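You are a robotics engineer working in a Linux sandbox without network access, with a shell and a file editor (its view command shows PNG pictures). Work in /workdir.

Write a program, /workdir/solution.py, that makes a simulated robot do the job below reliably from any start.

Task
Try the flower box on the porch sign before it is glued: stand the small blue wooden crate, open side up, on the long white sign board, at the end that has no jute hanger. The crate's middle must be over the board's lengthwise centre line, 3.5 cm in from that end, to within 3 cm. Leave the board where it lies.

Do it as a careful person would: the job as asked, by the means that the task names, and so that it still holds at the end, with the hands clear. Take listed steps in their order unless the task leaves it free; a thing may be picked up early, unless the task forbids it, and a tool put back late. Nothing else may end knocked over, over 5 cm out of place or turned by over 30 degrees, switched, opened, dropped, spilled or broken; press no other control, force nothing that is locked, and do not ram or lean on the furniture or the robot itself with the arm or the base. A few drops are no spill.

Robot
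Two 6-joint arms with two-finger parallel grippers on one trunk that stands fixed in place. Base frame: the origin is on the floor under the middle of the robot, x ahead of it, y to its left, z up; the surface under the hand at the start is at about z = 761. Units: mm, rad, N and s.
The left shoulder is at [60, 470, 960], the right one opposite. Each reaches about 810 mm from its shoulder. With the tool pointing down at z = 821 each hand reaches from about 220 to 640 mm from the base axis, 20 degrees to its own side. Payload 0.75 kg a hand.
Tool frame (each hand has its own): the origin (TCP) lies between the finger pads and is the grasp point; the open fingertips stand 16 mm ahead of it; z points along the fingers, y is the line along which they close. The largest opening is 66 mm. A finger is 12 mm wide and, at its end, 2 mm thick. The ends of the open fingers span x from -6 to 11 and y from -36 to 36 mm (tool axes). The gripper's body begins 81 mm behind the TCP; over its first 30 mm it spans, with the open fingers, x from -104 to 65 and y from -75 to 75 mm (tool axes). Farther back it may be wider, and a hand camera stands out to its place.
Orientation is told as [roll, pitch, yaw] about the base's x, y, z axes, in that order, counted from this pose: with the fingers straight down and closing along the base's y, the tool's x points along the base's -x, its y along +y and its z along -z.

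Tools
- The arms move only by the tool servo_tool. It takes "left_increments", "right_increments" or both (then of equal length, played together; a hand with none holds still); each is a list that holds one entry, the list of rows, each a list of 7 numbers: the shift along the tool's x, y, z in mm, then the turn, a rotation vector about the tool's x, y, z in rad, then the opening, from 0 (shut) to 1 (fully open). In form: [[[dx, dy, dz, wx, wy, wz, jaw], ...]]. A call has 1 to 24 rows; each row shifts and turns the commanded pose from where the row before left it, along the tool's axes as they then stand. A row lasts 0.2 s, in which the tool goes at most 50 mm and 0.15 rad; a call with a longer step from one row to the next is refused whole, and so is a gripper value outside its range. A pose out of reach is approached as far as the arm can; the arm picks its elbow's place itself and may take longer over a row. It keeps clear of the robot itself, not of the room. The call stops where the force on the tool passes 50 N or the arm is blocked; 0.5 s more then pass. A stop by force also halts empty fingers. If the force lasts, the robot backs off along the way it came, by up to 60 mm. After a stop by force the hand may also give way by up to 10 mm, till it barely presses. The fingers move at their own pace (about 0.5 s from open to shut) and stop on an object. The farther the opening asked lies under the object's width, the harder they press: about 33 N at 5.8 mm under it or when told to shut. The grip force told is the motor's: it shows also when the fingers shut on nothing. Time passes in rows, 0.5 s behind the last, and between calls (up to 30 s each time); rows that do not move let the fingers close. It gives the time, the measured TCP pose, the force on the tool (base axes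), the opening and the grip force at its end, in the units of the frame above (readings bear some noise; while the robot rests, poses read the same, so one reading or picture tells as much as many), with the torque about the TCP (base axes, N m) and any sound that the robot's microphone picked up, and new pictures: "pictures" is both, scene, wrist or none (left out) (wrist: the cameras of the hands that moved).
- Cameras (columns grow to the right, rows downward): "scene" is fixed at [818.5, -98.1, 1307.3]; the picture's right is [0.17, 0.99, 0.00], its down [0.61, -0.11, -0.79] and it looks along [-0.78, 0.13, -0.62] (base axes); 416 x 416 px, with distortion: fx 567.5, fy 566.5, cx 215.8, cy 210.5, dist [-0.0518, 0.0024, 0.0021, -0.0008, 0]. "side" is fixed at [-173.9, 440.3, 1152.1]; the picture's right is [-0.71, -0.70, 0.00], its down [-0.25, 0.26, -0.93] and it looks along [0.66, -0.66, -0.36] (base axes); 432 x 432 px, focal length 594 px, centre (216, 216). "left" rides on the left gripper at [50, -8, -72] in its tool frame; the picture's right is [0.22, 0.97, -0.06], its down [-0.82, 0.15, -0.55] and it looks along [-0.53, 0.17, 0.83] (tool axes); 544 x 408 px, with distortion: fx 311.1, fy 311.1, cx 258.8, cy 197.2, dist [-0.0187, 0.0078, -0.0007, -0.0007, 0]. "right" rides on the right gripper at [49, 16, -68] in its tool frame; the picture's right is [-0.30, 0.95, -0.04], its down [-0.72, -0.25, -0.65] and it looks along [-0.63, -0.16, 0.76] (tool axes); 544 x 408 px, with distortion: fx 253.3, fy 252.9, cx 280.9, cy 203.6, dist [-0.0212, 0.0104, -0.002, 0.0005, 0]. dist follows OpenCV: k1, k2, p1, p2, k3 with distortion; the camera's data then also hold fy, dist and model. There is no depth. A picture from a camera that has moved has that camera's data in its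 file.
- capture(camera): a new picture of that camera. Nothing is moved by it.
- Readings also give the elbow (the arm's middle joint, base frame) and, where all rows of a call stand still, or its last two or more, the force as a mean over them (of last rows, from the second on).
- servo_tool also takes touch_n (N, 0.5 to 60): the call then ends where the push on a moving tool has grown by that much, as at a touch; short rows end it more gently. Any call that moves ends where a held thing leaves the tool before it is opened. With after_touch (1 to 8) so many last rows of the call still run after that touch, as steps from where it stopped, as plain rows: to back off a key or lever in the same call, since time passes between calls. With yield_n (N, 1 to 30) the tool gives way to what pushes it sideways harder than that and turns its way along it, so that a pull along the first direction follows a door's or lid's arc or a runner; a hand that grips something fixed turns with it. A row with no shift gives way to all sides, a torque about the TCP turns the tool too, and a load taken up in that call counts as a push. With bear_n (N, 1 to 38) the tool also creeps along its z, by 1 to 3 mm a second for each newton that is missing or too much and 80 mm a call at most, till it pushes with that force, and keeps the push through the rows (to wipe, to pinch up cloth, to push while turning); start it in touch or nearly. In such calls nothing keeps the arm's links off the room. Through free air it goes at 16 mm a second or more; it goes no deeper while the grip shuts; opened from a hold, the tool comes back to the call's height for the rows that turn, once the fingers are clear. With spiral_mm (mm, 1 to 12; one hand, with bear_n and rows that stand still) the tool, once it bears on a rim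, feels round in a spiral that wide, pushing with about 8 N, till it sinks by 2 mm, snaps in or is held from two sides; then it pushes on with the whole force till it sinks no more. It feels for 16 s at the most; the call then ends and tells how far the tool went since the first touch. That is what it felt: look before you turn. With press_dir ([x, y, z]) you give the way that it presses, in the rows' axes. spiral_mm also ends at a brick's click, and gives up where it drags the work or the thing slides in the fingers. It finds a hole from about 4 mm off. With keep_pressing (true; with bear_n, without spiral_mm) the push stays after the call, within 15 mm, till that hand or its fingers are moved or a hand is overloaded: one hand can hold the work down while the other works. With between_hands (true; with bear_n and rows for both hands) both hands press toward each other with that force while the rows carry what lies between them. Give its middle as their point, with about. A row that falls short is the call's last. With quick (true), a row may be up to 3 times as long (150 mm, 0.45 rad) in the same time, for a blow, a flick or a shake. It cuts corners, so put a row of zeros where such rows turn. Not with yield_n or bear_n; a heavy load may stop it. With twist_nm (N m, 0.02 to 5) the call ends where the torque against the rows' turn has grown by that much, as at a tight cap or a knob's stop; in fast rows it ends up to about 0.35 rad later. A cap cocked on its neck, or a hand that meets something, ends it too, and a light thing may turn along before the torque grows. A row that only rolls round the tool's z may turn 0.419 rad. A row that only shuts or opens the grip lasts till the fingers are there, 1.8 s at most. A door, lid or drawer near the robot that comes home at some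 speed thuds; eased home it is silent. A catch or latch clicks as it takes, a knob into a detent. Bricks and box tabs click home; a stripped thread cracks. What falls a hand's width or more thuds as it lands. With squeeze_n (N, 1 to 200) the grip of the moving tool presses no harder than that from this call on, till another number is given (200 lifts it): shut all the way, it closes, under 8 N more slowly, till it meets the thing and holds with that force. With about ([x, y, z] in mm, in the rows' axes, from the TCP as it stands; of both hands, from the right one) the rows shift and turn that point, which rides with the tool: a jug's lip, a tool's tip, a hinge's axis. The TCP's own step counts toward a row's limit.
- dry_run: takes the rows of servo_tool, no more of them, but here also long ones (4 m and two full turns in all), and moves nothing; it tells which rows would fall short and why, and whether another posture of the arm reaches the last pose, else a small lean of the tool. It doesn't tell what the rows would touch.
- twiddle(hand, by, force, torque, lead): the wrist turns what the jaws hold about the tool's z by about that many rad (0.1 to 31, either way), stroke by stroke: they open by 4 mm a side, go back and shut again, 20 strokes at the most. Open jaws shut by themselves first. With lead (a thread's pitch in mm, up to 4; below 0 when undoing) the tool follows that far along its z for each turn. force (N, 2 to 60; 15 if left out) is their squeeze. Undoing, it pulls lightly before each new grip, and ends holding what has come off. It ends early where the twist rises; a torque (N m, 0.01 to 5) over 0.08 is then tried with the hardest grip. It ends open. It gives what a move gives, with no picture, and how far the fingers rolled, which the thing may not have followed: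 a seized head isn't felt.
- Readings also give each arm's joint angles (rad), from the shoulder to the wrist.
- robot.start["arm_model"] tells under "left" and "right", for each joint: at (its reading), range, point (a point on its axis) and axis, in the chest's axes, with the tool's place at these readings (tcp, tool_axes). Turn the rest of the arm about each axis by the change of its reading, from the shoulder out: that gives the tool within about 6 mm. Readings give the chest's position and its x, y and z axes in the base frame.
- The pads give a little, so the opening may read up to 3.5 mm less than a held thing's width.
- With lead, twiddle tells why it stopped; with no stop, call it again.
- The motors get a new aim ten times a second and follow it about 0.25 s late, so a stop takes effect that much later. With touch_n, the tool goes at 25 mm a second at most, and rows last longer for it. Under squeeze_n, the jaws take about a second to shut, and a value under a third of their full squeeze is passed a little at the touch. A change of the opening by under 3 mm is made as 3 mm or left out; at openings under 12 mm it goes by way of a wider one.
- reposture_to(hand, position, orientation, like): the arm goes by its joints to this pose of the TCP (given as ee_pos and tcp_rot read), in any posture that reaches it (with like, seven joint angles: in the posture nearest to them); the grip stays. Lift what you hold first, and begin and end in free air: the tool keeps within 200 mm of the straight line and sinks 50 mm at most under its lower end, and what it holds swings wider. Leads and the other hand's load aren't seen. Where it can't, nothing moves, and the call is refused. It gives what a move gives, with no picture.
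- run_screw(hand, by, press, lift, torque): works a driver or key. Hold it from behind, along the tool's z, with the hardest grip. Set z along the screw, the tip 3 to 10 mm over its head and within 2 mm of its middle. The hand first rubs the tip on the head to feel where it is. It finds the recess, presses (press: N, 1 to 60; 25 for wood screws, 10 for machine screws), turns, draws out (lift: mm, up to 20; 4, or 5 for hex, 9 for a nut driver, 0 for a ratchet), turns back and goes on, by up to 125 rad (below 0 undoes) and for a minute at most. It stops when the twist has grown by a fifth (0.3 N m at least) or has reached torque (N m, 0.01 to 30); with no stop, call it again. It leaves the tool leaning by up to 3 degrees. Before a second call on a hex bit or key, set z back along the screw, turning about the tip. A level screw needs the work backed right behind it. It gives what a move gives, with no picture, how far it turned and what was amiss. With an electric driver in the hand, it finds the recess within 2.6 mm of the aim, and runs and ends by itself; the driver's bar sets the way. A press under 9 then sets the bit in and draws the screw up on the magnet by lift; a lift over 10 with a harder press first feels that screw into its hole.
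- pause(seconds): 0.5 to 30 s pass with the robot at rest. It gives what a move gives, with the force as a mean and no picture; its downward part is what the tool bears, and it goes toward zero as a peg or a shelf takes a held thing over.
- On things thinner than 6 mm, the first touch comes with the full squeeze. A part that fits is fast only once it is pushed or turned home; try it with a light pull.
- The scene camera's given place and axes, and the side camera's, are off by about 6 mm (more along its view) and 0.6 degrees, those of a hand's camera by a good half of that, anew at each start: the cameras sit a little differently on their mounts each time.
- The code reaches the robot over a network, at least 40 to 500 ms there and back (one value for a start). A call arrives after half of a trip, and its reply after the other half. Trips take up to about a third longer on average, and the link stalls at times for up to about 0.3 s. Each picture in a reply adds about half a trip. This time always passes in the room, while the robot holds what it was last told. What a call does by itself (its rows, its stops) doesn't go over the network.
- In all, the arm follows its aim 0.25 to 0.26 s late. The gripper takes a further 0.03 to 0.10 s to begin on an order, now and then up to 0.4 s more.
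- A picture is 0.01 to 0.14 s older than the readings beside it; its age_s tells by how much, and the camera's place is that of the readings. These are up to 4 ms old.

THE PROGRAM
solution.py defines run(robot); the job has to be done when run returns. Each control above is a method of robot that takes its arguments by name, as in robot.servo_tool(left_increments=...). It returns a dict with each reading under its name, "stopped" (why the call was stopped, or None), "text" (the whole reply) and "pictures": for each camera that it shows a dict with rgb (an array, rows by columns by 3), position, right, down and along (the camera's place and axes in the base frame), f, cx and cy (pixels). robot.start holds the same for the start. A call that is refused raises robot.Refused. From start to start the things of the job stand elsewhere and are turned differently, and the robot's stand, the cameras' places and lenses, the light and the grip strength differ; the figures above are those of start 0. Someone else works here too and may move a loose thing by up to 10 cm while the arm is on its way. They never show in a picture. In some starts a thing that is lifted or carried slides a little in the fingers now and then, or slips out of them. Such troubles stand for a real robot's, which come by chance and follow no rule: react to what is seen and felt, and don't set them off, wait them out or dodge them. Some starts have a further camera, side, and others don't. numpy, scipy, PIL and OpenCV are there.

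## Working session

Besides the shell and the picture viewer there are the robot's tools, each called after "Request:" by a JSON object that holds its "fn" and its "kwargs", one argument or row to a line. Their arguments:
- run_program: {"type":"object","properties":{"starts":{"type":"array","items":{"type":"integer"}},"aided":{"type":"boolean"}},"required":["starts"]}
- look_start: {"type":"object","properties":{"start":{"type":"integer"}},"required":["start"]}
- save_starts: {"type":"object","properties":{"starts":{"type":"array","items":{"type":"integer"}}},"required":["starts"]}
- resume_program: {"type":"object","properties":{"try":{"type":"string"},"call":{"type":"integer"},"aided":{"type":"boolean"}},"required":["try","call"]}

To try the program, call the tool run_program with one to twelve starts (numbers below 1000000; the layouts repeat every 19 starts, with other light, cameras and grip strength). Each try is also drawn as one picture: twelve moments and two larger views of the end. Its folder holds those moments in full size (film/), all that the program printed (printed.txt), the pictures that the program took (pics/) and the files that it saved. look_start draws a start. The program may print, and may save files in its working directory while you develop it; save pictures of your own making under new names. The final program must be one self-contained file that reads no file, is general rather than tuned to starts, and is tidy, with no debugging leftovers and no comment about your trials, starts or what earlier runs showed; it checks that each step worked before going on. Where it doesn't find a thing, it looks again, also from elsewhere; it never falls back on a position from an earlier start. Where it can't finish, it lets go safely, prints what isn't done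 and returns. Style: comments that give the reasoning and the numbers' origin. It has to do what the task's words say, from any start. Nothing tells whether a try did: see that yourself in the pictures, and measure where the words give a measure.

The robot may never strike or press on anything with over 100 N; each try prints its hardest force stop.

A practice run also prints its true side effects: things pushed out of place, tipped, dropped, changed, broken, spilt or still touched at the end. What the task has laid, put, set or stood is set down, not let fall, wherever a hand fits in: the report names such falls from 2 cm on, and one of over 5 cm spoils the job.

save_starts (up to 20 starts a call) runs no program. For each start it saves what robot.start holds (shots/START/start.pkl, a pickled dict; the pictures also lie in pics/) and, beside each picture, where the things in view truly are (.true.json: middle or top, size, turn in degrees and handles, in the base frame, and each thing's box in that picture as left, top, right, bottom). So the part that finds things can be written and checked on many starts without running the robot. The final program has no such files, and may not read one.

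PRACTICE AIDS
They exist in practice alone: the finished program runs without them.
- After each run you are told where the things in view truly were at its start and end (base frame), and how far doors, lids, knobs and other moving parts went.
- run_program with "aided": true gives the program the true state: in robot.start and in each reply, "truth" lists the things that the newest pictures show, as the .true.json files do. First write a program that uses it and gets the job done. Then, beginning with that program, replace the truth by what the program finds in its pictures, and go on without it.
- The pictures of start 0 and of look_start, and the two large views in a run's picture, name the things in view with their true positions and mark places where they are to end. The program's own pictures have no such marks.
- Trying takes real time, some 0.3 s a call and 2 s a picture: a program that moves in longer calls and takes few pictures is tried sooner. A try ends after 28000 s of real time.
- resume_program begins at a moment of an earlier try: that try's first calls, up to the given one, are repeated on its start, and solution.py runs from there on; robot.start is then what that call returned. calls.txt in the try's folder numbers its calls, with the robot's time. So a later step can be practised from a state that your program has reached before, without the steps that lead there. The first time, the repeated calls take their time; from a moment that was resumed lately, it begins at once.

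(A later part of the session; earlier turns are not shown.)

```bash
cd /workdir && cat parts/a_vision.py
```

```text
"""Stand the blue crate on the sign board, at the end without the jute hanger.

The crate is wider than the jaws open, so it is pinched by one wall. It is
carried low and set down across the board, where all of its floor is borne.
Lengths are in mm, angles in rad and places in the base frame.
"""
import copy
import itertools
from collections import namedtuple

import cv2
import numpy as np
from scipy import ndimage
from scipy.optimize import least_squares
from scipy.spatial.transform import Rotation

# Nominal sizes of the things; the fits allow for some percent more or less.
CRATE = np.array([150.0, 80.0, 71.0])   # length, width, height
WALL = 5.0
BOARD_LENGTH, BOARD_WIDTH, BOARD_THICKNESS = 610.0, 150.0, 5.0
GROOVE_PITCH = 41.5     # three grooves run along the board, one on its centre line
TABLE_Z = 761.0         # only a first guess: the stand's height varies by 10 mm
INSET = 35.0            # from the board's end to the crate's middle, as asked

UP = np.array([0.0, 0.0, 1.0])
TOOL_DOWN = np.diag([-1.0, 1.0, -1.0])  # tool axes at roll = pitch = yaw = 0

# A crate's place is the middle of its underside and the heading of its long
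# side; a board end's is the middle of its top edge and the heading inward.
Place = namedtuple("Place", "at yaw")


class GiveUp(Exception):
    """The job can't be finished; the text says what is missing."""


def turn(vector):
    return Rotation.from_rotvec(vector).as_matrix()


def heading(yaw):
    return np.array([np.cos(yaw), np.sin(yaw), 0.0])


def wrap(angle, period=2 * np.pi):
    return (angle + period / 2) % period - period / 2


def gap(a, b):
    """Level distance between two points."""
    return float(np.hypot(*(a - b)[:2]))


# ----------------------------------------------------------------- pictures

class View:
    """A picture, its camera, and its pixels sorted into blue, light and neither.

    What is neither may be the black robot in front of something, so it counts
    as unseen. `tcp` is given for a hand's camera, whose true pose is off from
    its reading mainly by a turn about that point.
    """

    def __init__(self, picture, tcp=None):
        self.rgb = np.asarray(picture["rgb"], np.float32)
        self.position = np.array(picture["position"], float)
        self.axes = np.array([picture[k] for k in ("right", "down", "along")], float)
        self.matrix = np.array([[picture["f"], 0, picture["cx"]],
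                                [0, picture.get("fy", picture["f"]), picture["cy"]],
                                [0, 0, 1]], float)
        self.dist = np.array(picture.get("dist", np.zeros(5)), float)
        self.on_hand = tcp is not None
        self.pivot = tcp if self.on_hand else self.position
        self.error = np.zeros(3)

        # The crate's paint reflects next to no red, whatever the colour cast;
        # the paler lantern reflects about half as much red as blue.
        smooth = cv2.GaussianBlur(self.rgb, (0, 0), 0.7)
        cool = smooth[..., 1:].max(axis=2)
        self.blue = ndimage.binary_opening(cool - smooth[..., 0] > 0.5 * cool + 6)
        # The table is the brightest large thing in any picture.
        red = smooth[..., 0]
        self.light = ~self.blue & (red > 0.5 * np.percentile(red[~self.blue], 90))

    def corrected(self, error, shift):
        """The same picture with its camera turned about the pivot and shifted."""
        view, rotation = copy.copy(self), turn(error)
        view.position = self.pivot + rotation @ (self.position - self.pivot) + shift
        view.axes = self.axes @ rotation.T
        view.error = self.error + error
        return view

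    def rays(self, rows, columns):
        """Unit rays through pixels, in the camera's own axes."""
        if len(rows) == 0:
            return np.zeros((0, 3))
        pixels = np.stack([columns, rows], axis=1).astype(float)[:, None]
        flat = cv2.undistortPoints(pixels, self.matrix, self.dist)[:, 0]
        rays = np.column_stack([flat, np.ones(len(flat))])
        return rays / np.linalg.norm(rays, axis=1, keepdims=True)

    def sample(self, image, points):
        """An image's values where a grid of points shows; zero out of view."""
        local = ((points - self.position) @ self.axes.T).astype(np.float32)
        depth = np.maximum(local[..., 2], 1e-3)
        # Clipped, since the distortion's polynomial folds back far outside.
        x, y = (np.clip(local[..., i] / depth, -1.6, 1.6) for i in (0, 1))
        k1, k2, p1, p2, k3 = map(float, self.dist)
        r2 = x * x + y * y
        radial = 1 + r2 * (k1 + r2 * (k2 + r2 * k3))
        x, y = (x * radial + 2 * p1 * x * y + p2 * (r2 + 2 * x * x),
                y * radial + p1 * (r2 + 2 * y * y) + 2 * p2 * x * y)
        (fx, _, cx), (_, fy, cy) = self.matrix[:2].tolist()
        return cv2.remap(image.astype(np.float32), fx * x + cx, fy * y + cy, cv2.INTER_LINEAR)


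def level_grid(place, along, across):
    """Points of the level plane through a place: rows across, columns along."""
    return (place.at + along[None, :, None] * heading(place.yaw)
            + across[:, None, None] * heading(place.yaw + np.pi / 2))


# ---------------------------------------------------------------- the crate

def outside_crate(view, rays, crate, scale=1.0):
    """How many pixels each ray passes outside the crate's outline (< 0: inside).

    The outline is made of the edges between a face that is turned to the
    camera and one that isn't; each spans a plane with the camera.
    """
    axes, half = turn(UP * crate.yaw), CRATE * scale / 2
    eye = (view.position - crate.at) @ axes - UP * half[2]
    normals = []
    for (i, j), a, b in itertools.product(((0, 1), (0, 2), (1, 2)), (-1, 1), (-1, 1)):
        over_i, over_j = a * eye[i] - half[i], b * eye[j] - half[j]
        if (over_i > 0) != (over_j > 0):
            normal = np.zeros(3)
            normal[i], normal[j] = a * abs(over_j), b * abs(over_i)
            normals.append(normal / np.hypot(over_i, over_j))
    if not normals:
        return np.full(len(rays), -view.matrix[0, 0])
    return (rays @ (view.axes @ axes @ np.transpose(normals))).max(axis=1) * view.matrix[0, 0]


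class BluePatches:
    """The blue patches of one view, for comparing with a supposed crate."""

    STRIDE = 4      # areas are counted on every fourth row and column

    def __init__(self, view):
        self.view = view
        self.labels = ndimage.label(view.blue)[0]
        height, width = view.blue.shape
        rows, columns = np.mgrid[2:height:self.STRIDE, 2:width:self.STRIDE].reshape(2, -1)
        self.rays = view.rays(rows, columns)
        self.label, self.light = self.labels[rows, columns], view.light[rows, columns]

    def guesses(self, z):
        """Where a crate at height z would stand to be one of the largest patches."""
        areas = np.bincount(self.label)
        for label in np.argsort(-areas[1:])[:3] + 1:
            if areas[label] >= 25:
                ray = self.rays[self.label == label].mean(axis=0) @ self.view.axes
                if ray[2] < -0.1:
                    reach = (z + CRATE[2] / 2 - self.view.position[2]) / ray[2]
                    yield self.view.position + reach * ray - UP * CRATE[2] / 2

    def overlap(self, crate, view=None, scale=1.0):
        """Samples that speak for and against this crate, and the patches it meets."""
        inside = outside_crate(view or self.view, self.rays, crate, scale) < 0
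        met = np.unique(self.label[inside & (self.label > 0)])
        own = np.isin(self.label, met)
        return (own & inside).sum(), (own & ~inside).sum() + (self.light & inside).sum(), met

    def outline(self, labels):
        """Rays to these patches' outline, and which of them border on something light.

        The others may be where the robot or the frame cuts the crate off.
        """
        mask = ndimage.binary_fill_holes(np.isin(self.labels, labels))
        rows, columns = np.nonzero(mask & ~ndimage.binary_erosion(mask))
        pick = np.linspace(0, len(rows) - 1, min(len(rows), 200)).astype(int)
        rows, columns = rows[pick], columns[pick]
        by_light = ndimage.maximum_filter(self.view.light & ~mask, 7)
        return self.view.rays(rows, columns), by_light[rows, columns]


def fit_crate(patches, guess, z_sigma):
    """Fit the crate to its outlines in several views, and each camera with it.

    Returns its place, the corrected views, and the share of pixels that agree.
    Spreads of the cameras' errors, as the robot's data give them: 0.6 degrees
    and 6 mm for a fixed one, about 3 degrees for a hand's. A hand's camera
    gets next to no shift, so the place comes out as that hand's readings need it.
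    """
    outlines = [p.outline(p.overlap(guess)[2]) for p in patches]
    sigma = [200, 200, z_sigma, 2, 0.02]      # x, y, z, yaw, size
    for p in patches:                         # turn, shift, blur of the edge in pixels
        sigma += [0.05] * 3 + [1] * 3 + [0.7] if p.view.on_hand else [0.008] * 3 + [6] * 3 + [0.7]
    sigma = np.array(sigma)

    def unpack(x):
        x = x * sigma
        cameras = x[5:].reshape(-1, 7)
        views = [p.view.corrected(c[:3], c[3:6]) for p, c in zip(patches, cameras)]
        return Place(guess.at + x[:3], guess.yaw + x[3]), 1 + x[4], views, cameras[:, 6]

    def residuals(x, soft):
        crate, scale, views, blurs = unpack(x)
        parts = [x]
        for view, blur, (rays, by_light) in zip(views, blurs, outlines):
            # The outermost blue pixels lie about one pixel inside the true edge.
            miss = outside_crate(view, rays, crate, scale) + 1 + blur
            miss = np.where(by_light, miss, np.maximum(miss, 0)) / soft
            # Cauchy loss, so that the grip holes or a blue neighbour hardly pull.
            parts.append(np.sign(miss) * np.sqrt(np.log1p(miss * miss)))
        return np.concatenate(parts)

    x = np.zeros(len(sigma))
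    for soft in (20, 6, 2):
        x = least_squares(residuals, x, args=(soft,), max_nfev=25, ftol=1e-4).x
    crate, scale, views, _ = unpack(x)
    counts = [p.overlap(crate, v, scale)[:2] for p, v in zip(patches, views)]
    return crate, views, agreement(counts)


def agreement(counts):
    """Mean share of agreeing samples; views that show little of the crate count less."""
    good, bad = np.array(counts, float).T
    weight = np.minimum(good + bad, 150)
    return (weight * good / np.maximum(good + bad, 1)).sum() / max(weight.sum(), 60)


def find_crate(views, z, z_sigma=6.0):
    """The upright crate near height z and the views corrected by it, or None."""
    patches = [BluePatches(view) for view in views]
    guesses = [Place(at, yaw) for p in patches for at in p.guesses(z)
               for yaw in np.arange(12) * np.pi / 12]
    guesses.sort(key=lambda g: -agreement([p.overlap(g)[:2] for p in patches]))
    fits = []
    for guess in guesses[:4]:
        fits.append(fit_crate(patches, guess, z_sigma))
        if fits[-1][2] > 0.92:
            break
    # A true fit misses only the grip holes and a blurred edge; the lantern's
    # open frame fills far less of a crate's outline.
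    best = max(fits, key=lambda fit: fit[2], default=None)
    find_crate.last = best and best[2]  #DEV
    return best[:2] if best and best[2] > 0.75 else None


def rim_contrast(view, crate):
    """How much brighter the rim is than the opening within it; 1 for a closed face."""
    along, across = np.arange(-74.0, 75), np.arange(-39.0, 40)
    points = level_grid(Place(crate.at + UP * CRATE[2], crate.yaw), along, across)
    inward = np.minimum(CRATE[0] / 2 - abs(along)[None], CRATE[1] / 2 - abs(across)[:, None])
    seen = view.sample(view.blue, points) > 0.99
    value = view.sample(view.rgb.max(axis=2), points)
    rim, opening = value[seen & (inward < WALL)], value[seen & (inward > 2 * WALL)]
    if len(rim) < 200 or len(opening) < 2000:
        return None
    return np.median(rim) / np.percentile(opening, 25)


def has_slid(before, now):
    """Whether the held crate has shifted between two pictures of the hand's camera.

    Held fast, it rides with the camera and covers the same pixels.
    """
    changed = (before.blue & now.light) | (before.light & now.blue)
    share = ndimage.binary_opening(changed, iterations=2).sum() / max(before.blue.sum(), 1)
    print("  slid", round(share, 3))  #DEV
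    return share > 0.08


# ---------------------------------------------------------------- the board

CELL = 1.5      # mm per cell of a top view, about one pixel of a fixed camera


def cells(length):
    return int(round(length / CELL))


def top_view(view, place, half_length, half_width):
    """Log brightness of a level plane, and where something light is seen on it."""
    along, across = (np.arange(-cells(h), cells(h) + 1) * CELL for h in (half_length, half_width))
    points = level_grid(place, along, across)
    grey = view.sample(view.rgb.mean(axis=2), points)
    # Grooves and the board's dark edge are narrow; what is wider is in the way.
    hidden = ndimage.binary_opening(~view.light, np.ones((7, 7))) | view.blue
    seen = ndimage.binary_erosion(~hidden, iterations=4)
    return np.log(grey + 10), (view.sample(seen, points) > 0.99).astype(np.float32)


def board_pattern(grey, seen, length):
    """For each cell of a top view, how like the board's centre line it is.

    The table is as white as the board, but grained. The measure is the log of
    the three grooves' depth over the roughness of the four slats, averaged
    over `length` along the rows to get rid of the pictures' grain.
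    """
    def shifted(image, by):
        return np.roll(image, -cells(by), axis=0)

    def across(image, width):
        return cv2.dilate(image, np.ones((cells(width) | 1, 1), np.uint8))

    window = (cells(length) | 1, 1)
    seen = seen * shifted(seen, 4.5)
    share = cv2.blur(seen, window, borderType=cv2.BORDER_CONSTANT)
    rise = cv2.blur((shifted(grey, 4.5) - grey) * seen, window, borderType=cv2.BORDER_CONSTANT)
    rise /= np.maximum(share, 0.3)
    groove = np.log(np.maximum(np.minimum(rise, -shifted(rise, -4.5)), 0.002))
    left, right = (shifted(across(groove, 6), side * GROOVE_PITCH) for side in (-1, 1))
    weakest = np.minimum(groove, np.minimum(left, right))
    deepest = np.maximum(groove, np.maximum(left, right))
    median = groove + left + right - weakest - deepest
    # A line over twice as dark as the others is the board's edge, not a groove.
    depth = (weakest + median) / 2 - 0.5 * np.maximum(deepest - median - 0.7, 0)
    slat = (1, cells(18) | 1)
    rough = cv2.blur(abs(rise - cv2.blur(rise, slat)), slat)
    middles = [m - 2.25 for m in (-58, -21, 21, 58)]    # `rise` is centred 2.25 further
    rough = np.sqrt(sum(shifted(rough, m) ** 2 for m in middles) / 4)
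    in_view = -across(-share, 2 * GROOVE_PITCH + 10) > 0.5
    return np.where(in_view, depth - np.log(rough + 0.002), np.nan)


def find_centre_line(view, z):
    """The place on the board's centre line where its pattern is clearest, or None."""
    middle, half = Place(np.array([400.0, 150.0, z]), 0.0), 630     # all that the arms reach
    grey, seen = top_view(view, middle, half / 2, half)
    if not seen.any():
        return None
    spots = cv2.convexHull(cv2.findNonZero(seen))[:, 0]
    centre = np.array([cells(half / 2), cells(half)])

    def best_at(yaw):
        rotation = turn(-UP * yaw)[:2, :2]
        turned = spots @ rotation.T
        corner = turned.min(axis=0) - cells(30)
        size = (turned.max(axis=0) + cells(30) - corner).astype(int).tolist()
        warp = np.column_stack([rotation, -corner])
        pattern = board_pattern(cv2.warpAffine(grey, warp, size),
                                np.floor(cv2.warpAffine(seen, warp, size) + 0.01), 110)
        pattern = ndimage.uniform_filter(np.nan_to_num(pattern, nan=-1), (3, cells(20)))
        row, column = np.unravel_index(pattern.argmax(), pattern.shape)
        offset = (rotation.T @ (corner + [column, row]) - centre) * CELL
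        return pattern[row, column], Place(middle.at + [*offset, 0], yaw)

    coarse = max(map(best_at, np.radians(np.arange(0, 180, 3.0))), key=lambda b: b[0])[1]
    score, line = max(map(best_at, coarse.yaw + np.radians(np.arange(-2, 2.1, 0.5))),
                      key=lambda b: b[0])
    find_centre_line.last = score  #DEV
    return line if score > 1.0 else None


def cross_edges(grey, seen):
    """For each column of a top view of the board, how strong an edge runs across it.

    The median over the rows ignores edges that cross only a part. A hand
    camera's tilt skews the top view, so the edge may slant by a few degrees.
    """
    both = np.roll(seen, 1, axis=1) * np.roll(seen, -1, axis=1)
    step = abs(cv2.blur((np.roll(grey, -1, axis=1) - np.roll(grey, 1, axis=1)) * both, (1, 7)))
    step = np.where(both > 0, step, -1)
    rows, columns = np.indices(grey.shape)
    edges = []
    for slant in np.radians(np.arange(-4.5, 5, 1.5)):
        moved = columns + np.rint((rows - len(grey) / 2) * slant).astype(int)
        ranked = -np.sort(-step[rows, moved % grey.shape[1]], axis=0)
        count = (ranked >= 0).sum(axis=0)
        edges.append(np.where(count > cells(70), ranked[count // 2, columns[0]], 0))
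    return np.max(edges, axis=0)


def find_ends(view, line):
    """The board's ends that a view shows: edges across it at which its pattern stops."""
    ends = []
    for yaw in (line.yaw, line.yaw + np.pi):
        grey, seen = top_view(view, Place(line.at, yaw), BOARD_LENGTH, 105)
        middle, start = cells(105), cells(BOARD_LENGTH)
        band = board_pattern(grey, seen, 50)[middle - cells(9):middle + cells(9) + 1]
        pattern = np.fmax.reduce(band, axis=0)
        inside, beyond = np.roll(pattern, -cells(30)), np.roll(pattern, cells(36))

        slats = slice(middle - cells(68), middle + cells(68) + 1)
        edge = cross_edges(grey[slats], seen[slats])
        # An end is abrupt: many times as strong as what lies just inside it,
        # which a soft shadow is not. The table beyond it may be hidden.
        calm = np.roll(ndimage.median_filter(edge, cells(14)), -cells(15)) + 0.002
        likely = ((edge == ndimage.maximum_filter1d(edge, 3)) & (edge > 5 * calm)
                  & (inside > 0.7) & ~(beyond > inside - 0.7))
        likely[start + cells(30):] = False
        if not likely.any():
            continue
        # The board's dark end face has two edges; the inner one is its top's.
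        strongest = np.argmax(edge * likely)
        strong = np.flatnonzero(likely & (edge > 0.5 * edge[strongest]))
        column = strong[strong < strongest + cells(22)].max()
        near = np.nan_to_num(band[:, column + cells(28):column + cells(70)]).sum(axis=1)
        aside = (ndimage.uniform_filter1d(near, 3).argmax() - cells(9)) * CELL
        ends.append(Place(line.at + (column - start) * CELL * heading(yaw)
                          + aside * heading(yaw + np.pi / 2), wrap(yaw)))
        find_ends.last[id(ends[-1])] = (edge[column] / calm[column], inside[column], np.nan_to_num(beyond[column]))  #DEV
    return ends
find_ends.last = {}  #DEV


def jute_area(view, end):
    """Square millimetres of tan just beyond a board end, or None if that is hidden.

    The hanger is a 4 mm cord that loops out about 55 mm; it is much yellower
    than the table round it.
    """
    points = level_grid(end, np.arange(-70.0, -12), np.arange(-70.0, 70))
    red, _, blue = np.moveaxis(view.sample(cv2.GaussianBlur(view.rgb, (0, 0), 0.7), points), 2, 0)
    light = view.sample(view.light, points) > 0.5
    if light.mean() < 0.6:
        return None
    warmth = np.log((red + 5) / (blue + 5))
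    return int((light & (warmth > np.median(warmth[light]) + 0.2)).sum())


def other_end(end):
    return Place(end.at + BOARD_LENGTH * heading(end.yaw), wrap(end.yaw + np.pi))


def same_end(a, b, within):
    return gap(a.at, b.at) < within and abs(wrap(a.yaw - b.yaw)) < 0.6


def relative_to(place, points):
    """Points as seen from a place: along its heading, to its left, above it."""
    return (points - place.at) @ turn(UP * place.yaw)


def off_crate(crate, points):
    """Level distance of points from the crate's footprint (< 0: within it)."""
    return (abs(relative_to(crate, points)[..., :2]) - CRATE[:2] / 2).max(axis=-1)


def off_board(end, points):
    """Level distance of points from the board (< 0: over it)."""
    half = np.array([BOARD_LENGTH, BOARD_WIDTH]) / 2
    return (abs(relative_to(end, points)[..., :2] - [half[0], 0]) - half).max(axis=-1)


def find_clutter(views, crate, end, z):
    """Points of the table round the crate on which small dark things lie.

    Dark patches that reach a picture's frame are the robot or the floor. A
    point that another view shows as bare only lay behind something.
    """
    steps = np.arange(-500.0, 500, 4)
    points = level_grid(Place(np.array([*crate.at[:2], z]), 0.0), steps, steps)
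    taken, bare = np.zeros((2, len(steps), len(steps)), bool)
    for view in views:
        dark = ~view.light & ~ndimage.binary_dilation(ndimage.binary_fill_holes(view.blue),
                                                      iterations=3)
        labels = ndimage.label(ndimage.binary_opening(dark))[0]
        frame = np.concatenate([[0], labels[1], labels[-2], labels[:, 1], labels[:, -2]])
        taken |= view.sample(~np.isin(labels, frame), points) > 0.5
        bare |= ndimage.minimum_filter(view.sample(view.light, points), 9) > 0.5
    # Right beside the crate and the board, their own shadows are dark.
    apart = (off_crate(crate, points) > 12) & (off_board(end, points) > 18)
    return points[taken & ~bare & apart]
```

```bash
cd /workdir && cat parts/b_motion.py
```

```text
# ----------------------------------------------------------------- planning

SHOULDERS = {"left": np.array([60.0, 470.0, 960.0]), "right": np.array([60.0, -470.0, 960.0])}
WRIST_TO_TCP = 200.0    # from the arm model, whose two long links add up to 606;
EASY_REACH, FULL_REACH = 555.0, 580.0   # the shoulder's limit leaves this much of it
GRIP_DEPTH = 27.0       # TCP under the rim: the pads then span an end wall's grip hole
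STAND_OFFS = (135.0, 70.0)  # back along the fingers: whole crate in view; tips over the rim
LOW_CARRY = 26.0        # clears the board with the crate hanging 5 degrees askew
HIGH_CARRY = 75.0       # clears small things such as a wall hook

# `offset` and `axes` are the tool's pose in the crate's own axes.
Grip = namedtuple("Grip", "hand wall lean yaw offset axes")
Plan = namedtuple("Plan", "cost grip target")


def tool_axes(yaw, lean):
    """Fingers down, but leaning away from the hand's camera, then turned by yaw."""
    return turn(UP * yaw) @ TOOL_DOWN @ turn([0, -lean, 0])


def all_grips():
    """Each hand on the middle of each wall, either way round.

    A lean within the wall's plane keeps the pads flat on it and adds reach.
    Along a long wall, more than 10 degrees would bring the camera onto the rim.
    """
    for hand, wall, way, degrees in itertools.product(
            SHOULDERS, range(4), (-1, 1), (0, 10, -10, 20, -20)):
        if wall % 2 and degrees > 10:
            continue
        offset = heading(wall * np.pi / 2) * (CRATE[wall % 2] - WALL) / 2
        yaw, lean = (wall + way) * np.pi / 2, np.radians(degrees)
        yield Grip(hand, wall, lean, yaw, offset + UP * (CRATE[2] - GRIP_DEPTH),
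                   tool_axes(yaw, lean))


def tool_pose(grip, crate, stand_off=0.0):
    rotation = turn(UP * crate.yaw)
    axes = rotation @ grip.axes
    return crate.at + rotation @ grip.offset - stand_off * axes[:, 2], axes


def to_wrist(hand, position, axes):
    return position - WRIST_TO_TCP * axes[:, 2] - SHOULDERS[hand]


def strain(grip, crate, tool_yaw):
    """Cost of holding the crate there: it grows as the arm nears full stretch."""
    wrist = to_wrist(grip.hand, *tool_pose(grip, crate))
    above = to_wrist(grip.hand, *tool_pose(grip, crate, STAND_OFFS[0]))
    reach = max(np.linalg.norm(wrist), np.linalg.norm(above) - 15)
    # The last joint turns 3.05 rad either way from the arm's own plane.
    roll = tool_yaw - np.arctan2(wrist[1], wrist[0])
    if not 190 < reach < FULL_REACH or abs(roll) > 2.75 or abs(tool_yaw) > 2.9:
        return np.inf
    return max(reach - 500, 0) / 50 + max(reach - EASY_REACH, 0) / 4


def clearance(crate, clutter):
    return off_crate(crate, clutter).min(initial=np.inf)


def plan_move(crate, target, clutter, failed=()):
    """The easiest grip that takes the crate to the target, either end first."""
    best = Plan(np.inf, None, target)
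    least_turn = wrap(target.yaw - crate.yaw, np.pi)
    toward = (target.at - crate.at) / (gap(target.at, crate.at) + 50)
    for grip in all_grips():
        tool_yaw = wrap(crate.yaw + grip.yaw)
        cost = strain(grip, crate, tool_yaw)
        if cost >= best.cost:
            continue
        outward = heading(crate.yaw + grip.wall * np.pi / 2)
        outer_finger = tool_pose(grip, crate)[0] + 35 * outward
        cost += 2.5 * abs(grip.lean) + 0.3 * abs(tool_yaw)
        cost += 8 * (np.hypot(*(clutter - outer_finger)[:, :2].T) < 35).any()
        # The hand is 150 wide: behind the crate it may meet the table's upstand.
        cost += 0.5 * max(-outward @ toward, 0)
        cost += 2 * failed.count((grip.hand, grip.wall % 2))
        cost += WALL_BIAS * (grip.wall % 2)  #DEV
        for by in (least_turn, least_turn - np.copysign(np.pi, least_turn)):
            there = Place(target.at, crate.yaw + by)
            total = cost + strain(grip, there, tool_yaw + by) + 0.6 * abs(by)
            if total < best.cost:
                best = Plan(total, grip, there)
    return best
WALL_BIAS = 0  #DEV


def plan_relay(crate, goal, end, clutter, failed=()):
    """A move to a free spot before the board's end, from which a hand gets it on."""
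    best = Plan(np.inf, None, goal)
    outline = np.array([[x, y, 0] for x in np.linspace(-0.5, 0.5, 7) for y in (-0.5, 0, 0.5)])
    for aside, share, yaw in itertools.product((-35, 0, 35), (1, 0.75, 0.5, 0),
                                               (end.yaw, goal.yaw)):
        # The table is convex, so it bears what lies between the crate and the board.
        before = end.at - 65 * heading(end.yaw) + aside * heading(end.yaw + np.pi / 2)
        before -= 35 * abs(np.cos(yaw - end.yaw)) * heading(end.yaw) + UP * BOARD_THICKNESS
        spot = Place(crate.at + share * (before - crate.at), yaw)
        footprint = spot.at + outline * CRATE @ turn(UP * yaw).T
        if clearance(spot, clutter) < 15 or off_board(end, footprint).min() < 15:
            continue
        first = plan_move(crate, spot, clutter, failed)
        if first.cost < best.cost:
            cost = first.cost + plan_move(spot, goal, clutter, failed).cost
            if cost < best.cost:
                best = first._replace(cost=cost)
    return best


# ----------------------------------------------------------------- the arms

class Arm:
    """One arm, moved by its readings.

    Joint friction lets the tool rest up to 13 mm above or below its command,
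    so each move starts from the pose that is read and is repeated if need be.
    """

    def __init__(self, robot, hand):
        self.robot, self.hand = robot, hand
        self.reading = robot.start
        self.jaw = 1.0
        self.error = np.eye(3)      # turns the tool's axes as read into the true ones
        self.rest = SHOULDERS[hand] + [210, 0, 100]     # clear of the table and the views

        # The fingers hide the lower half of the hand's picture. The middle of
        # the clear part lies halfway between its top and the fingertips.
        position, axes = self.pose
        view = View(robot.start["pictures"][hand], position)
        self.eye = (view.position - position) @ axes
        top = view.rays([0], [view.matrix[0, 2]])[0] @ view.axes @ axes
        tips = np.array([0, 0, 16]) - self.eye
        self.gaze = top + tips / np.linalg.norm(tips)

    def read(self, name):
        return self.reading[f"{self.hand}_{name}"]

    @property
    def pose(self):
        axes = Rotation.from_euler("xyz", self.read("tcp_rot")).as_matrix() @ TOOL_DOWN
        return np.array(self.read("ee_pos"), float), self.error @ axes

    @property
    def support(self):
        """Upward force on the tool, joint friction included."""
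        return self.reading.get(f"{self.hand}_mean force", self.read("contact_force"))[2]

    @property
    def holds_wall(self):
        """The pads give by about 2 mm on a wall; on nothing they shut to zero."""
        return 0.8 < self.read("width") < 2 * WALL

    def step(self, position, axes, pace=30.0, settle=1):
        """One straight move at `pace` mm a row; False if something stopped it."""
        start, start_axes = self.pose
        spin = Rotation.from_matrix(start_axes.T @ axes).as_rotvec()
        count = int(max(np.linalg.norm(position - start) / pace, np.linalg.norm(spin) / 0.12)) + 1
        rows = [[*((position - start) / count @ start_axes @ turn(spin * i / count)),
                 *(spin / count), self.jaw] for i in range(count)]
        rows = np.array(rows + [[0] * 6 + [self.jaw]] * settle).tolist()
        for first in range(0, len(rows), 24):
            self.reading = self.robot.servo_tool(
                **{f"{self.hand}_increments": [rows[first:first + 24]]})
            if self.reading["stopped"]:
                return False
        return True

    def move(self, position, axes, pace=30.0, within=8.0):
        """Move until the readings agree; False if the tool is stopped or stays far off."""
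        for _ in range(3):
            # Friction alone stays under 20 N: more means the tool rests on something.
            if not self.step(position, axes, pace) or self.support > 20:
                return False
            if np.linalg.norm(self.pose[0] - position) < within:
                break
        return np.linalg.norm(self.pose[0] - position) < within + 15

    def set_jaw(self, jaw):
        self.jaw = jaw
        self.step(*self.pose, settle=3)

    def withdraw(self, clear_z):
        """Draw back along the fingers till the TCP is above a height."""
        position, axes = self.pose
        if position[2] < clear_z - 25:
            self.move(position + axes[:, 2] * (clear_z - position[2]) / axes[2, 2], axes,
                      pace=20, within=30)

    def park(self):
        if np.linalg.norm(self.pose[0] - self.rest) > 40:
            self.withdraw(TABLE_Z + 200)    # over the crate and the lantern
            self.error = np.eye(3)
            self.move(self.rest, TOOL_DOWN, pace=40, within=35)

    def view(self):
        return View(self.robot.capture(camera=self.hand)["pictures"][self.hand], self.pose[0])

    def look_at(self, point, height):
        """A view of a point with the TCP so high over it, or None if out of reach."""
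        self.error = np.eye(3)
        bearing = np.arctan2(*(point - SHOULDERS[self.hand])[1::-1])
        for yaw, lean in itertools.product((0, bearing / 2, bearing), (0, 0.17, 0.35, 0.52)):
            axes = tool_axes(yaw, lean)
            eye, gaze = axes @ self.eye, axes @ self.gaze
            position = point - eye + gaze * (height + eye[2]) / gaze[2]
            if 220 < np.linalg.norm(to_wrist(self.hand, position, axes)) < EASY_REACH:
                self.move(position, axes, pace=40, within=25)
                return self.view()
        return None
```

```bash
cd /workdir && cat parts/c_job.py; cat parts/d_dev.py; cat build.sh show.sh
```

```text
# ------------------------------------------------------------------ the job

Sighting = namedtuple("Sighting", "view end")


class Job:
    ROUNDS = 10         # each is one look round and one try at moving the crate
    GOOD_ENOUGH = 14.0  # of the 30 mm allowed; the rest is for the cameras' error

    def __init__(self, robot):
        self.robot = robot
        self.arms = {hand: Arm(robot, hand) for hand in SHOULDERS}
        self.fixed = [name for name in robot.start["pictures"] if name not in SHOULDERS]
        self.table_z = TABLE_Z
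        self.cameras = {}       # each fixed camera's latest view, corrected by the crate
        self.sightings = {}     # the board's bare end, as each camera last saw it
        self.failed = []        # kinds of grip that didn't work
        self.friction = 0.0     # what the force reads while the tool sinks freely

    # Looking

    def fixed_views(self):
        return {name: View(self.robot.capture(camera=name)["pictures"][name])
                for name in self.fixed}

    def look_at(self, point, height=190.0):
        """A view from above by the nearer hand, with the other out of its way."""
        near, far = ("left", "right") if point[1] > 0 else ("right", "left")
        self.arms[far].park()
        return self.arms[near].look_at(point, height)

    def search_views(self):
        """Views from over all the table that the arms reach, one at a time."""
        for y, x in itertools.product((-80, -280, 100, 300, 500), (330, 480)):
            view = self.look_at(np.array([x, y, self.table_z]), 260)
            if view is not None:
                yield view

    def see_crate(self, views, z, z_sigma=6.0):
        """The crate and the corrected views by name; (None, views) if it isn't seen."""
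        found = find_crate(list(views.values()), z, z_sigma)
        print("  see", list(views), found and found[0], find_crate.last, found and [np.degrees(v.error) for v in found[1] if v.on_hand])  #DEV
        if found is None:
            return None, views
        views = dict(zip(views, found[1]))
        self.cameras.update({name: views[name] for name in self.fixed if name in views})
        return found[0], views

    def survey(self):
        """Find the standing crate with the fixed cameras, then also from above."""
        for arm in self.arms.values():
            arm.park()
        fixed = self.fixed_views()
        crate, views = self.see_crate(fixed, self.table_z)
        if crate is None:
            for view in self.search_views():
                crate, views = self.see_crate({"hand": view}, self.table_z)
                if crate is not None:
                    break
            else:
                raise GiveUp("no upright blue crate was found")
        above = self.look_at(crate.at + UP * CRATE[2], 150)
        if above is not None:
            closer, more = self.see_crate({**fixed, "hand": above}, self.table_z)
            if closer is None:      # the views disagree: the crate has moved between them
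                closer, more = self.see_crate({**self.fixed_views(), "hand": above}, self.table_z)
            if closer is not None:
                return closer, more
        return crate, views

    def see_board(self, view):
        """The board's centre line (or None) and its ends, as far as a view shows them."""
        line = find_centre_line(view, self.table_z + BOARD_THICKNESS)
        ends = [] if line is None else find_ends(view, line)
        print("  board", "hand" if view.on_hand else "fixed", round(find_centre_line.last, 1), [(e, np.array(find_ends.last[id(e)])) for e in ends])  #DEV
        return line, ends

    def inspect_end(self, expected):
        """From close by: the sighting of an end (or None) and how much jute lies there."""
        jute = None
        for inward, height in ((30, 190), (70, 250)):
            view = self.look_at(expected.at + inward * heading(expected.yaw), height)
            if view is None:
                continue
            for end in self.see_board(view)[1]:
                if same_end(end, expected, 150):
                    return Sighting(view, end), jute_area(view, end)
            if jute is None:
                jute = jute_area(view, expected)
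        return None, jute

    def find_board(self, views):
        """Find the board, and look at both its ends to tell which has no hanger."""
        seen = {name: self.see_board(views[name])[1] for name in self.fixed if name in views}
        searched = (end for view in self.search_views() for end in self.see_board(view)[1])
        first = next(itertools.chain(*seen.values(), searched), None)
        if first is None:
            raise GiveUp("the sign board was not found")
        close, jute = self.inspect_end(first)
        bare = close.end if close else first
        far_close, far_jute = self.inspect_end(other_end(bare))
        print("  jute", jute, far_jute)  #DEV
        # The hanger shows as about 500 square mm of tan, a bare end as none.
        # Seeing one end well is enough, so a hidden one counts as undecided.
        jute, far_jute = (120 if area is None else area for area in (jute, far_jute))
        if abs(jute - far_jute) < 60:
            raise GiveUp("could not tell which end of the board has the hanger")
        if jute > far_jute:
            close, bare = far_close, far_close.end if far_close else other_end(bare)
        # A fixed camera that took an edge for a groove is off by a whole slat.
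        self.sightings = {name: Sighting(views[name], end) for name, ends in seen.items()
                          for end in ends if same_end(end, bare, 30)}
        if close:
            self.sightings["hand"] = close
        elif not self.sightings:
            self.sightings["other end"] = Sighting(None, bare)

    def board_end(self):
        """The bare end: the mean of its sightings, under the latest camera corrections.

        Crate and board are thus measured by the same cameras, whose errors
        cancel. A steep view counts more than a flat one, a hand's little.
        """
        z = self.table_z + BOARD_THICKNESS
        points, headings, weights = [], [], []
        for name, (view, end) in self.sightings.items():
            point, weight = np.array([*end.at[:2], z]), 0.15
            if name in self.cameras:
                now = self.cameras[name]
                ray = (end.at - view.position) @ view.axes.T @ now.axes
                point = now.position + ray * (z - now.position[2]) / ray[2]
                weight = ray[2] ** 2 / (ray @ ray)
            points.append(point)
            headings.append(heading(end.yaw))
            weights.append(weight)
        x, y, _ = np.average(headings, axis=0, weights=weights)
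        return Place(np.average(points, axis=0, weights=weights), np.arctan2(y, x))

    def board_has_moved(self, views):
        """Whether more of these views show the board elsewhere than where it was."""
        known, votes = self.board_end(), 0
        for view in views.values():
            line, ends = self.see_board(view)
            if line is not None:
                off = [abs(relative_to(line, known.at)[1])]
                off += [gap(end.at, known.at) for end in ends if same_end(end, known, 200)]
                print("  off", np.array(off))  #DEV
                votes += 1 if max(off) > 18 else -1
        return votes > 0

    def goal(self):
        end = self.board_end()
        return Place(end.at + INSET * heading(end.yaw), end.yaw + np.pi / 2)

    def note_table_height(self, crate):
        on_board = bool(self.sightings) and off_board(self.board_end(), crate.at) < 0
        self.table_z = crate.at[2] - BOARD_THICKNESS * on_board

    # Handling

    def take_hold(self, grip, crate):
        """Close in by stages, aiming anew from each; the crate's place once it is held."""
        arm = self.arms[grip.hand]
        for other in self.arms.values():
            if other is not arm:
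                other.park()
        arm.jaw = 0.85      # 25 mm of room on each side of the wall
        for stand_off in (*STAND_OFFS, 0.0):
            inside = stand_off == 0
            if not arm.move(*tool_pose(grip, crate, stand_off), pace=12 if inside else 25,
                            within=6 if inside else 12):
                self.failed.append((grip.hand, grip.wall % 2))
                return None
            views = {"hand": arm.view(), **self.fixed_views()}
            seen, views = self.see_crate(views, crate.at[2])
            if seen is None:
                return None
            turned = wrap(seen.yaw - crate.yaw, np.pi)
            if gap(seen.at, crate.at) > (25 if stand_off == STAND_OFFS[0] else 12) or abs(turned) > 0.2:
                return None
            crate = Place(seen.at, crate.yaw + turned)
            arm.error = turn(views["hand"].error)
        self.note_table_height(crate)
        self.friction = max(arm.support, 5.0)
        arm.set_jaw(0.0)
        if not arm.holds_wall:
            self.failed.append((grip.hand, grip.wall % 2))
            return None
        return crate

    def carry(self, grip, crate, target, clutter):
        """Lift the crate and bring it over the target; False as soon as it slips."""
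        arm = self.arms[grip.hand]
        gripped = arm.view()
        # Short legs keep the height true and let a slip be seen early.
        legs = int(max(gap(crate.at, target.at) / 45, abs(target.yaw - crate.yaw) / 0.4)) + 1
        way = [Place(crate.at + f * (target.at - crate.at), crate.yaw + f * (target.yaw - crate.yaw))
               for f in np.linspace(0, 1, legs + 1)]
        crowded = [clearance(place, clutter) < 12 for place in way]
        print("  crowded", crowded)  #DEV
        for i, place in enumerate(way):
            height = HIGH_CARRY if any(crowded[max(i - 1, 0):i + 2]) else LOW_CARRY
            aloft = Place(np.array([*place.at[:2], self.table_z + height]), place.yaw)
            moved = arm.move(*tool_pose(grip, aloft), pace=12, within=8 if i == 0 else 14)
            if not moved or not arm.holds_wall or has_slid(gripped, arm.view()):
                return False
        return True

    def line_up(self, grip):
        """Shift the hanging crate by what the cameras show; False if the board has moved."""
        arm = self.arms[grip.hand]
        position, axes = arm.pose
        views = {"hand": arm.view(), **self.fixed_views()}
        crate, views = self.see_crate(views, position[2] - grip.offset[2])
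        if crate is None:
            return
        shift = (self.goal().at - crate.at) * [1, 1, 0]
        print("  shift", shift)  #DEV
        if 4 < np.linalg.norm(shift) < 40:
            arm.step(position + shift, axes, pace=8)

    def set_down(self, arm):
        """Sink in small steps till the crate is borne, then let go and withdraw.

        The arm is soft (about 0.55 N a mm), so a step adds only 3 N. It has
        landed when the tool stops following and the force outgrows friction.
        """
        lowest = self.table_z + CRATE[2] - GRIP_DEPTH - 15
        for _ in range(30):
            position, axes = arm.pose
            if not arm.holds_wall or position[2] < lowest:
                break
            arm.step(position - 5 * UP, axes, pace=6, settle=2)
            stalled = position[2] - arm.pose[0][2] < 3
            # High above the table, a stall is more likely a sticking joint.
            needed = 4 if position[2] < lowest + 35 else 10
            if stalled and arm.support > self.friction + needed:
                arm.step(arm.pose[0] + 8 * UP, arm.pose[1])     # only takes the push off
                break
        arm.set_jaw(0.6)
        arm.withdraw(self.table_z + 170)

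    def move_crate(self, crate, views):
        """One try at moving the crate: onto the board if a hand reaches, else toward it."""
        end, goal = self.board_end(), self.goal()
        clutter = find_clutter(views.values(), crate, end, self.table_z)
        plan = direct = plan_move(crate, goal, clutter, self.failed)
        # Handling it twice is worth it only to spare an arm its full stretch.
        if direct.cost > 6:
            relay = plan_relay(crate, goal, end, clutter, self.failed)
            if relay.cost + 1 < direct.cost:
                plan = relay
        if plan.grip is None:
            raise GiveUp("the crate or the board's end is out of reach")
        print("  plan", plan is direct, round(plan.cost, 1), plan.grip[:2], np.degrees([plan.grip.lean, wrap(plan.grip.yaw + crate.yaw), plan.target.yaw - crate.yaw]), plan.target, len(clutter))  #DEV
        arm = self.arms[plan.grip.hand]
        crate = self.take_hold(plan.grip, crate)
        if crate is None:
            print("No hold on the crate; looking again.")
            arm.set_jaw(0.85)
            return
        if not self.carry(plan.grip, crate, plan.target, clutter):
            print("The crate slipped or the arm was held up; setting it down.")
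        elif plan is direct:
            self.line_up(plan.grip)
        self.set_down(arm)

    def do(self):
        for rounds_left in range(self.ROUNDS, -1, -1):
            crate, views = self.survey()
            self.note_table_height(crate)
            if not self.sightings or self.board_has_moved(views):
                self.find_board(views)
            contrasts = [rim_contrast(view, crate) for view in views.values()]
            print("  rim", contrasts)  #DEV
            # An open top's rim is 1.4 to 4 times as bright as the shade within.
            if max((c for c in contrasts if c is not None), default=np.inf) < 1.25:
                raise GiveUp("the crate does not stand open side up")
            miss = gap(crate.at, self.goal().at)
            if miss < self.GOOD_ENOUGH:
                print(f"Done: the crate stands on the board, {miss:.0f} mm from its mark.")
                return
            if not rounds_left:
                raise GiveUp(f"the crate is still {miss:.0f} mm from its mark")
            self.move_crate(crate, views)

    def clear_hands(self):
        for arm in self.arms.values():
            if arm.jaw == 0:
                self.set_down(arm)
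            arm.park()


def run(robot):
    robot = DevRobot(robot)  #DEV
    job = Job(robot)
    try:
        job.do()
    except (GiveUp, robot.Refused) as reason:
        print(f"Not done: {reason}.")
    job.clear_hands()
    robot.finish()  #DEV


import builtins, pickle
np.set_printoptions(precision=1, suppress=True, legacy="1.25")
Place.__repr__ = lambda p: f"<{p.at[0]:.0f} {p.at[1]:.0f} {p.at[2]:.0f} @{np.degrees(p.yaw):.1f}>"
LOG = []
def print(*a):
    LOG.append(" ".join(map(str, a)))
    open("dev.txt", "w").write("\n".join(LOG) + "\n")
    if not LOG[-1].startswith(" "): builtins.print(*a)
class DevRobot:
    def __init__(s, r): s.r = r; s.start = r.start; s.Refused = r.Refused; s.n = 0
    def tr(s, x):
        for t in x.get("truth") or []:
            if t["name"] == "small crate": return f"TRUE {t['centre'][0]:.0f} {t['centre'][1]:.0f} {t['foot_top_z'][0]:.0f} @{t['yaw']:.0f} t{t['tilt']}"
        return ""
    def capture(s, **k):
        s.n += 1
        return s.r.capture(**k)
    def servo_tool(s, **k):
        import sys
        x = s.r.servo_tool(**k); h = "left" if "left_increments" in k else "right"; s.n += 1
        f = sys._getframe(2)
        if f.f_code.co_name == "move": f = f.f_back
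        print(f"   {s.n} {x['clock']:.0f}s", f.f_code.co_name, h[0], np.rint(x[h + "_ee_pos"]).astype(int), "Fz", x.get(h + "_mean force", x[h + "_contact_force"])[2], "w", x[h + "_width"], x["stopped"] or "", s.tr(x))
        return x
    def finish(s): pass
#!/bin/bash
# build.sh dev|final
cd /workdir
if [ "$1" = dev ]; then cat parts/a_vision.py parts/b_motion.py parts/c_job.py parts/d_dev.py > solution.py
else cat parts/a_vision.py parts/b_motion.py parts/c_job.py | grep -v '#DEV' > solution.py; fi
cat parts/a_vision.py parts/b_motion.py parts/c_job.py > sol_lib.py
python3 -c "import solution"
#!/bin/bash
sed -E "s/array//g; s/(0\.[0-9]{2})[0-9]{5,}/\1/g; s/([0-9]\.[0-9])[0-9]{5,}/\1/g; s/'//g; s/[][()]//g; s/  +/ /g; s/hand, scene, side/HSS/; s/,//g" /workdir/runs/$1/dev.txt
```

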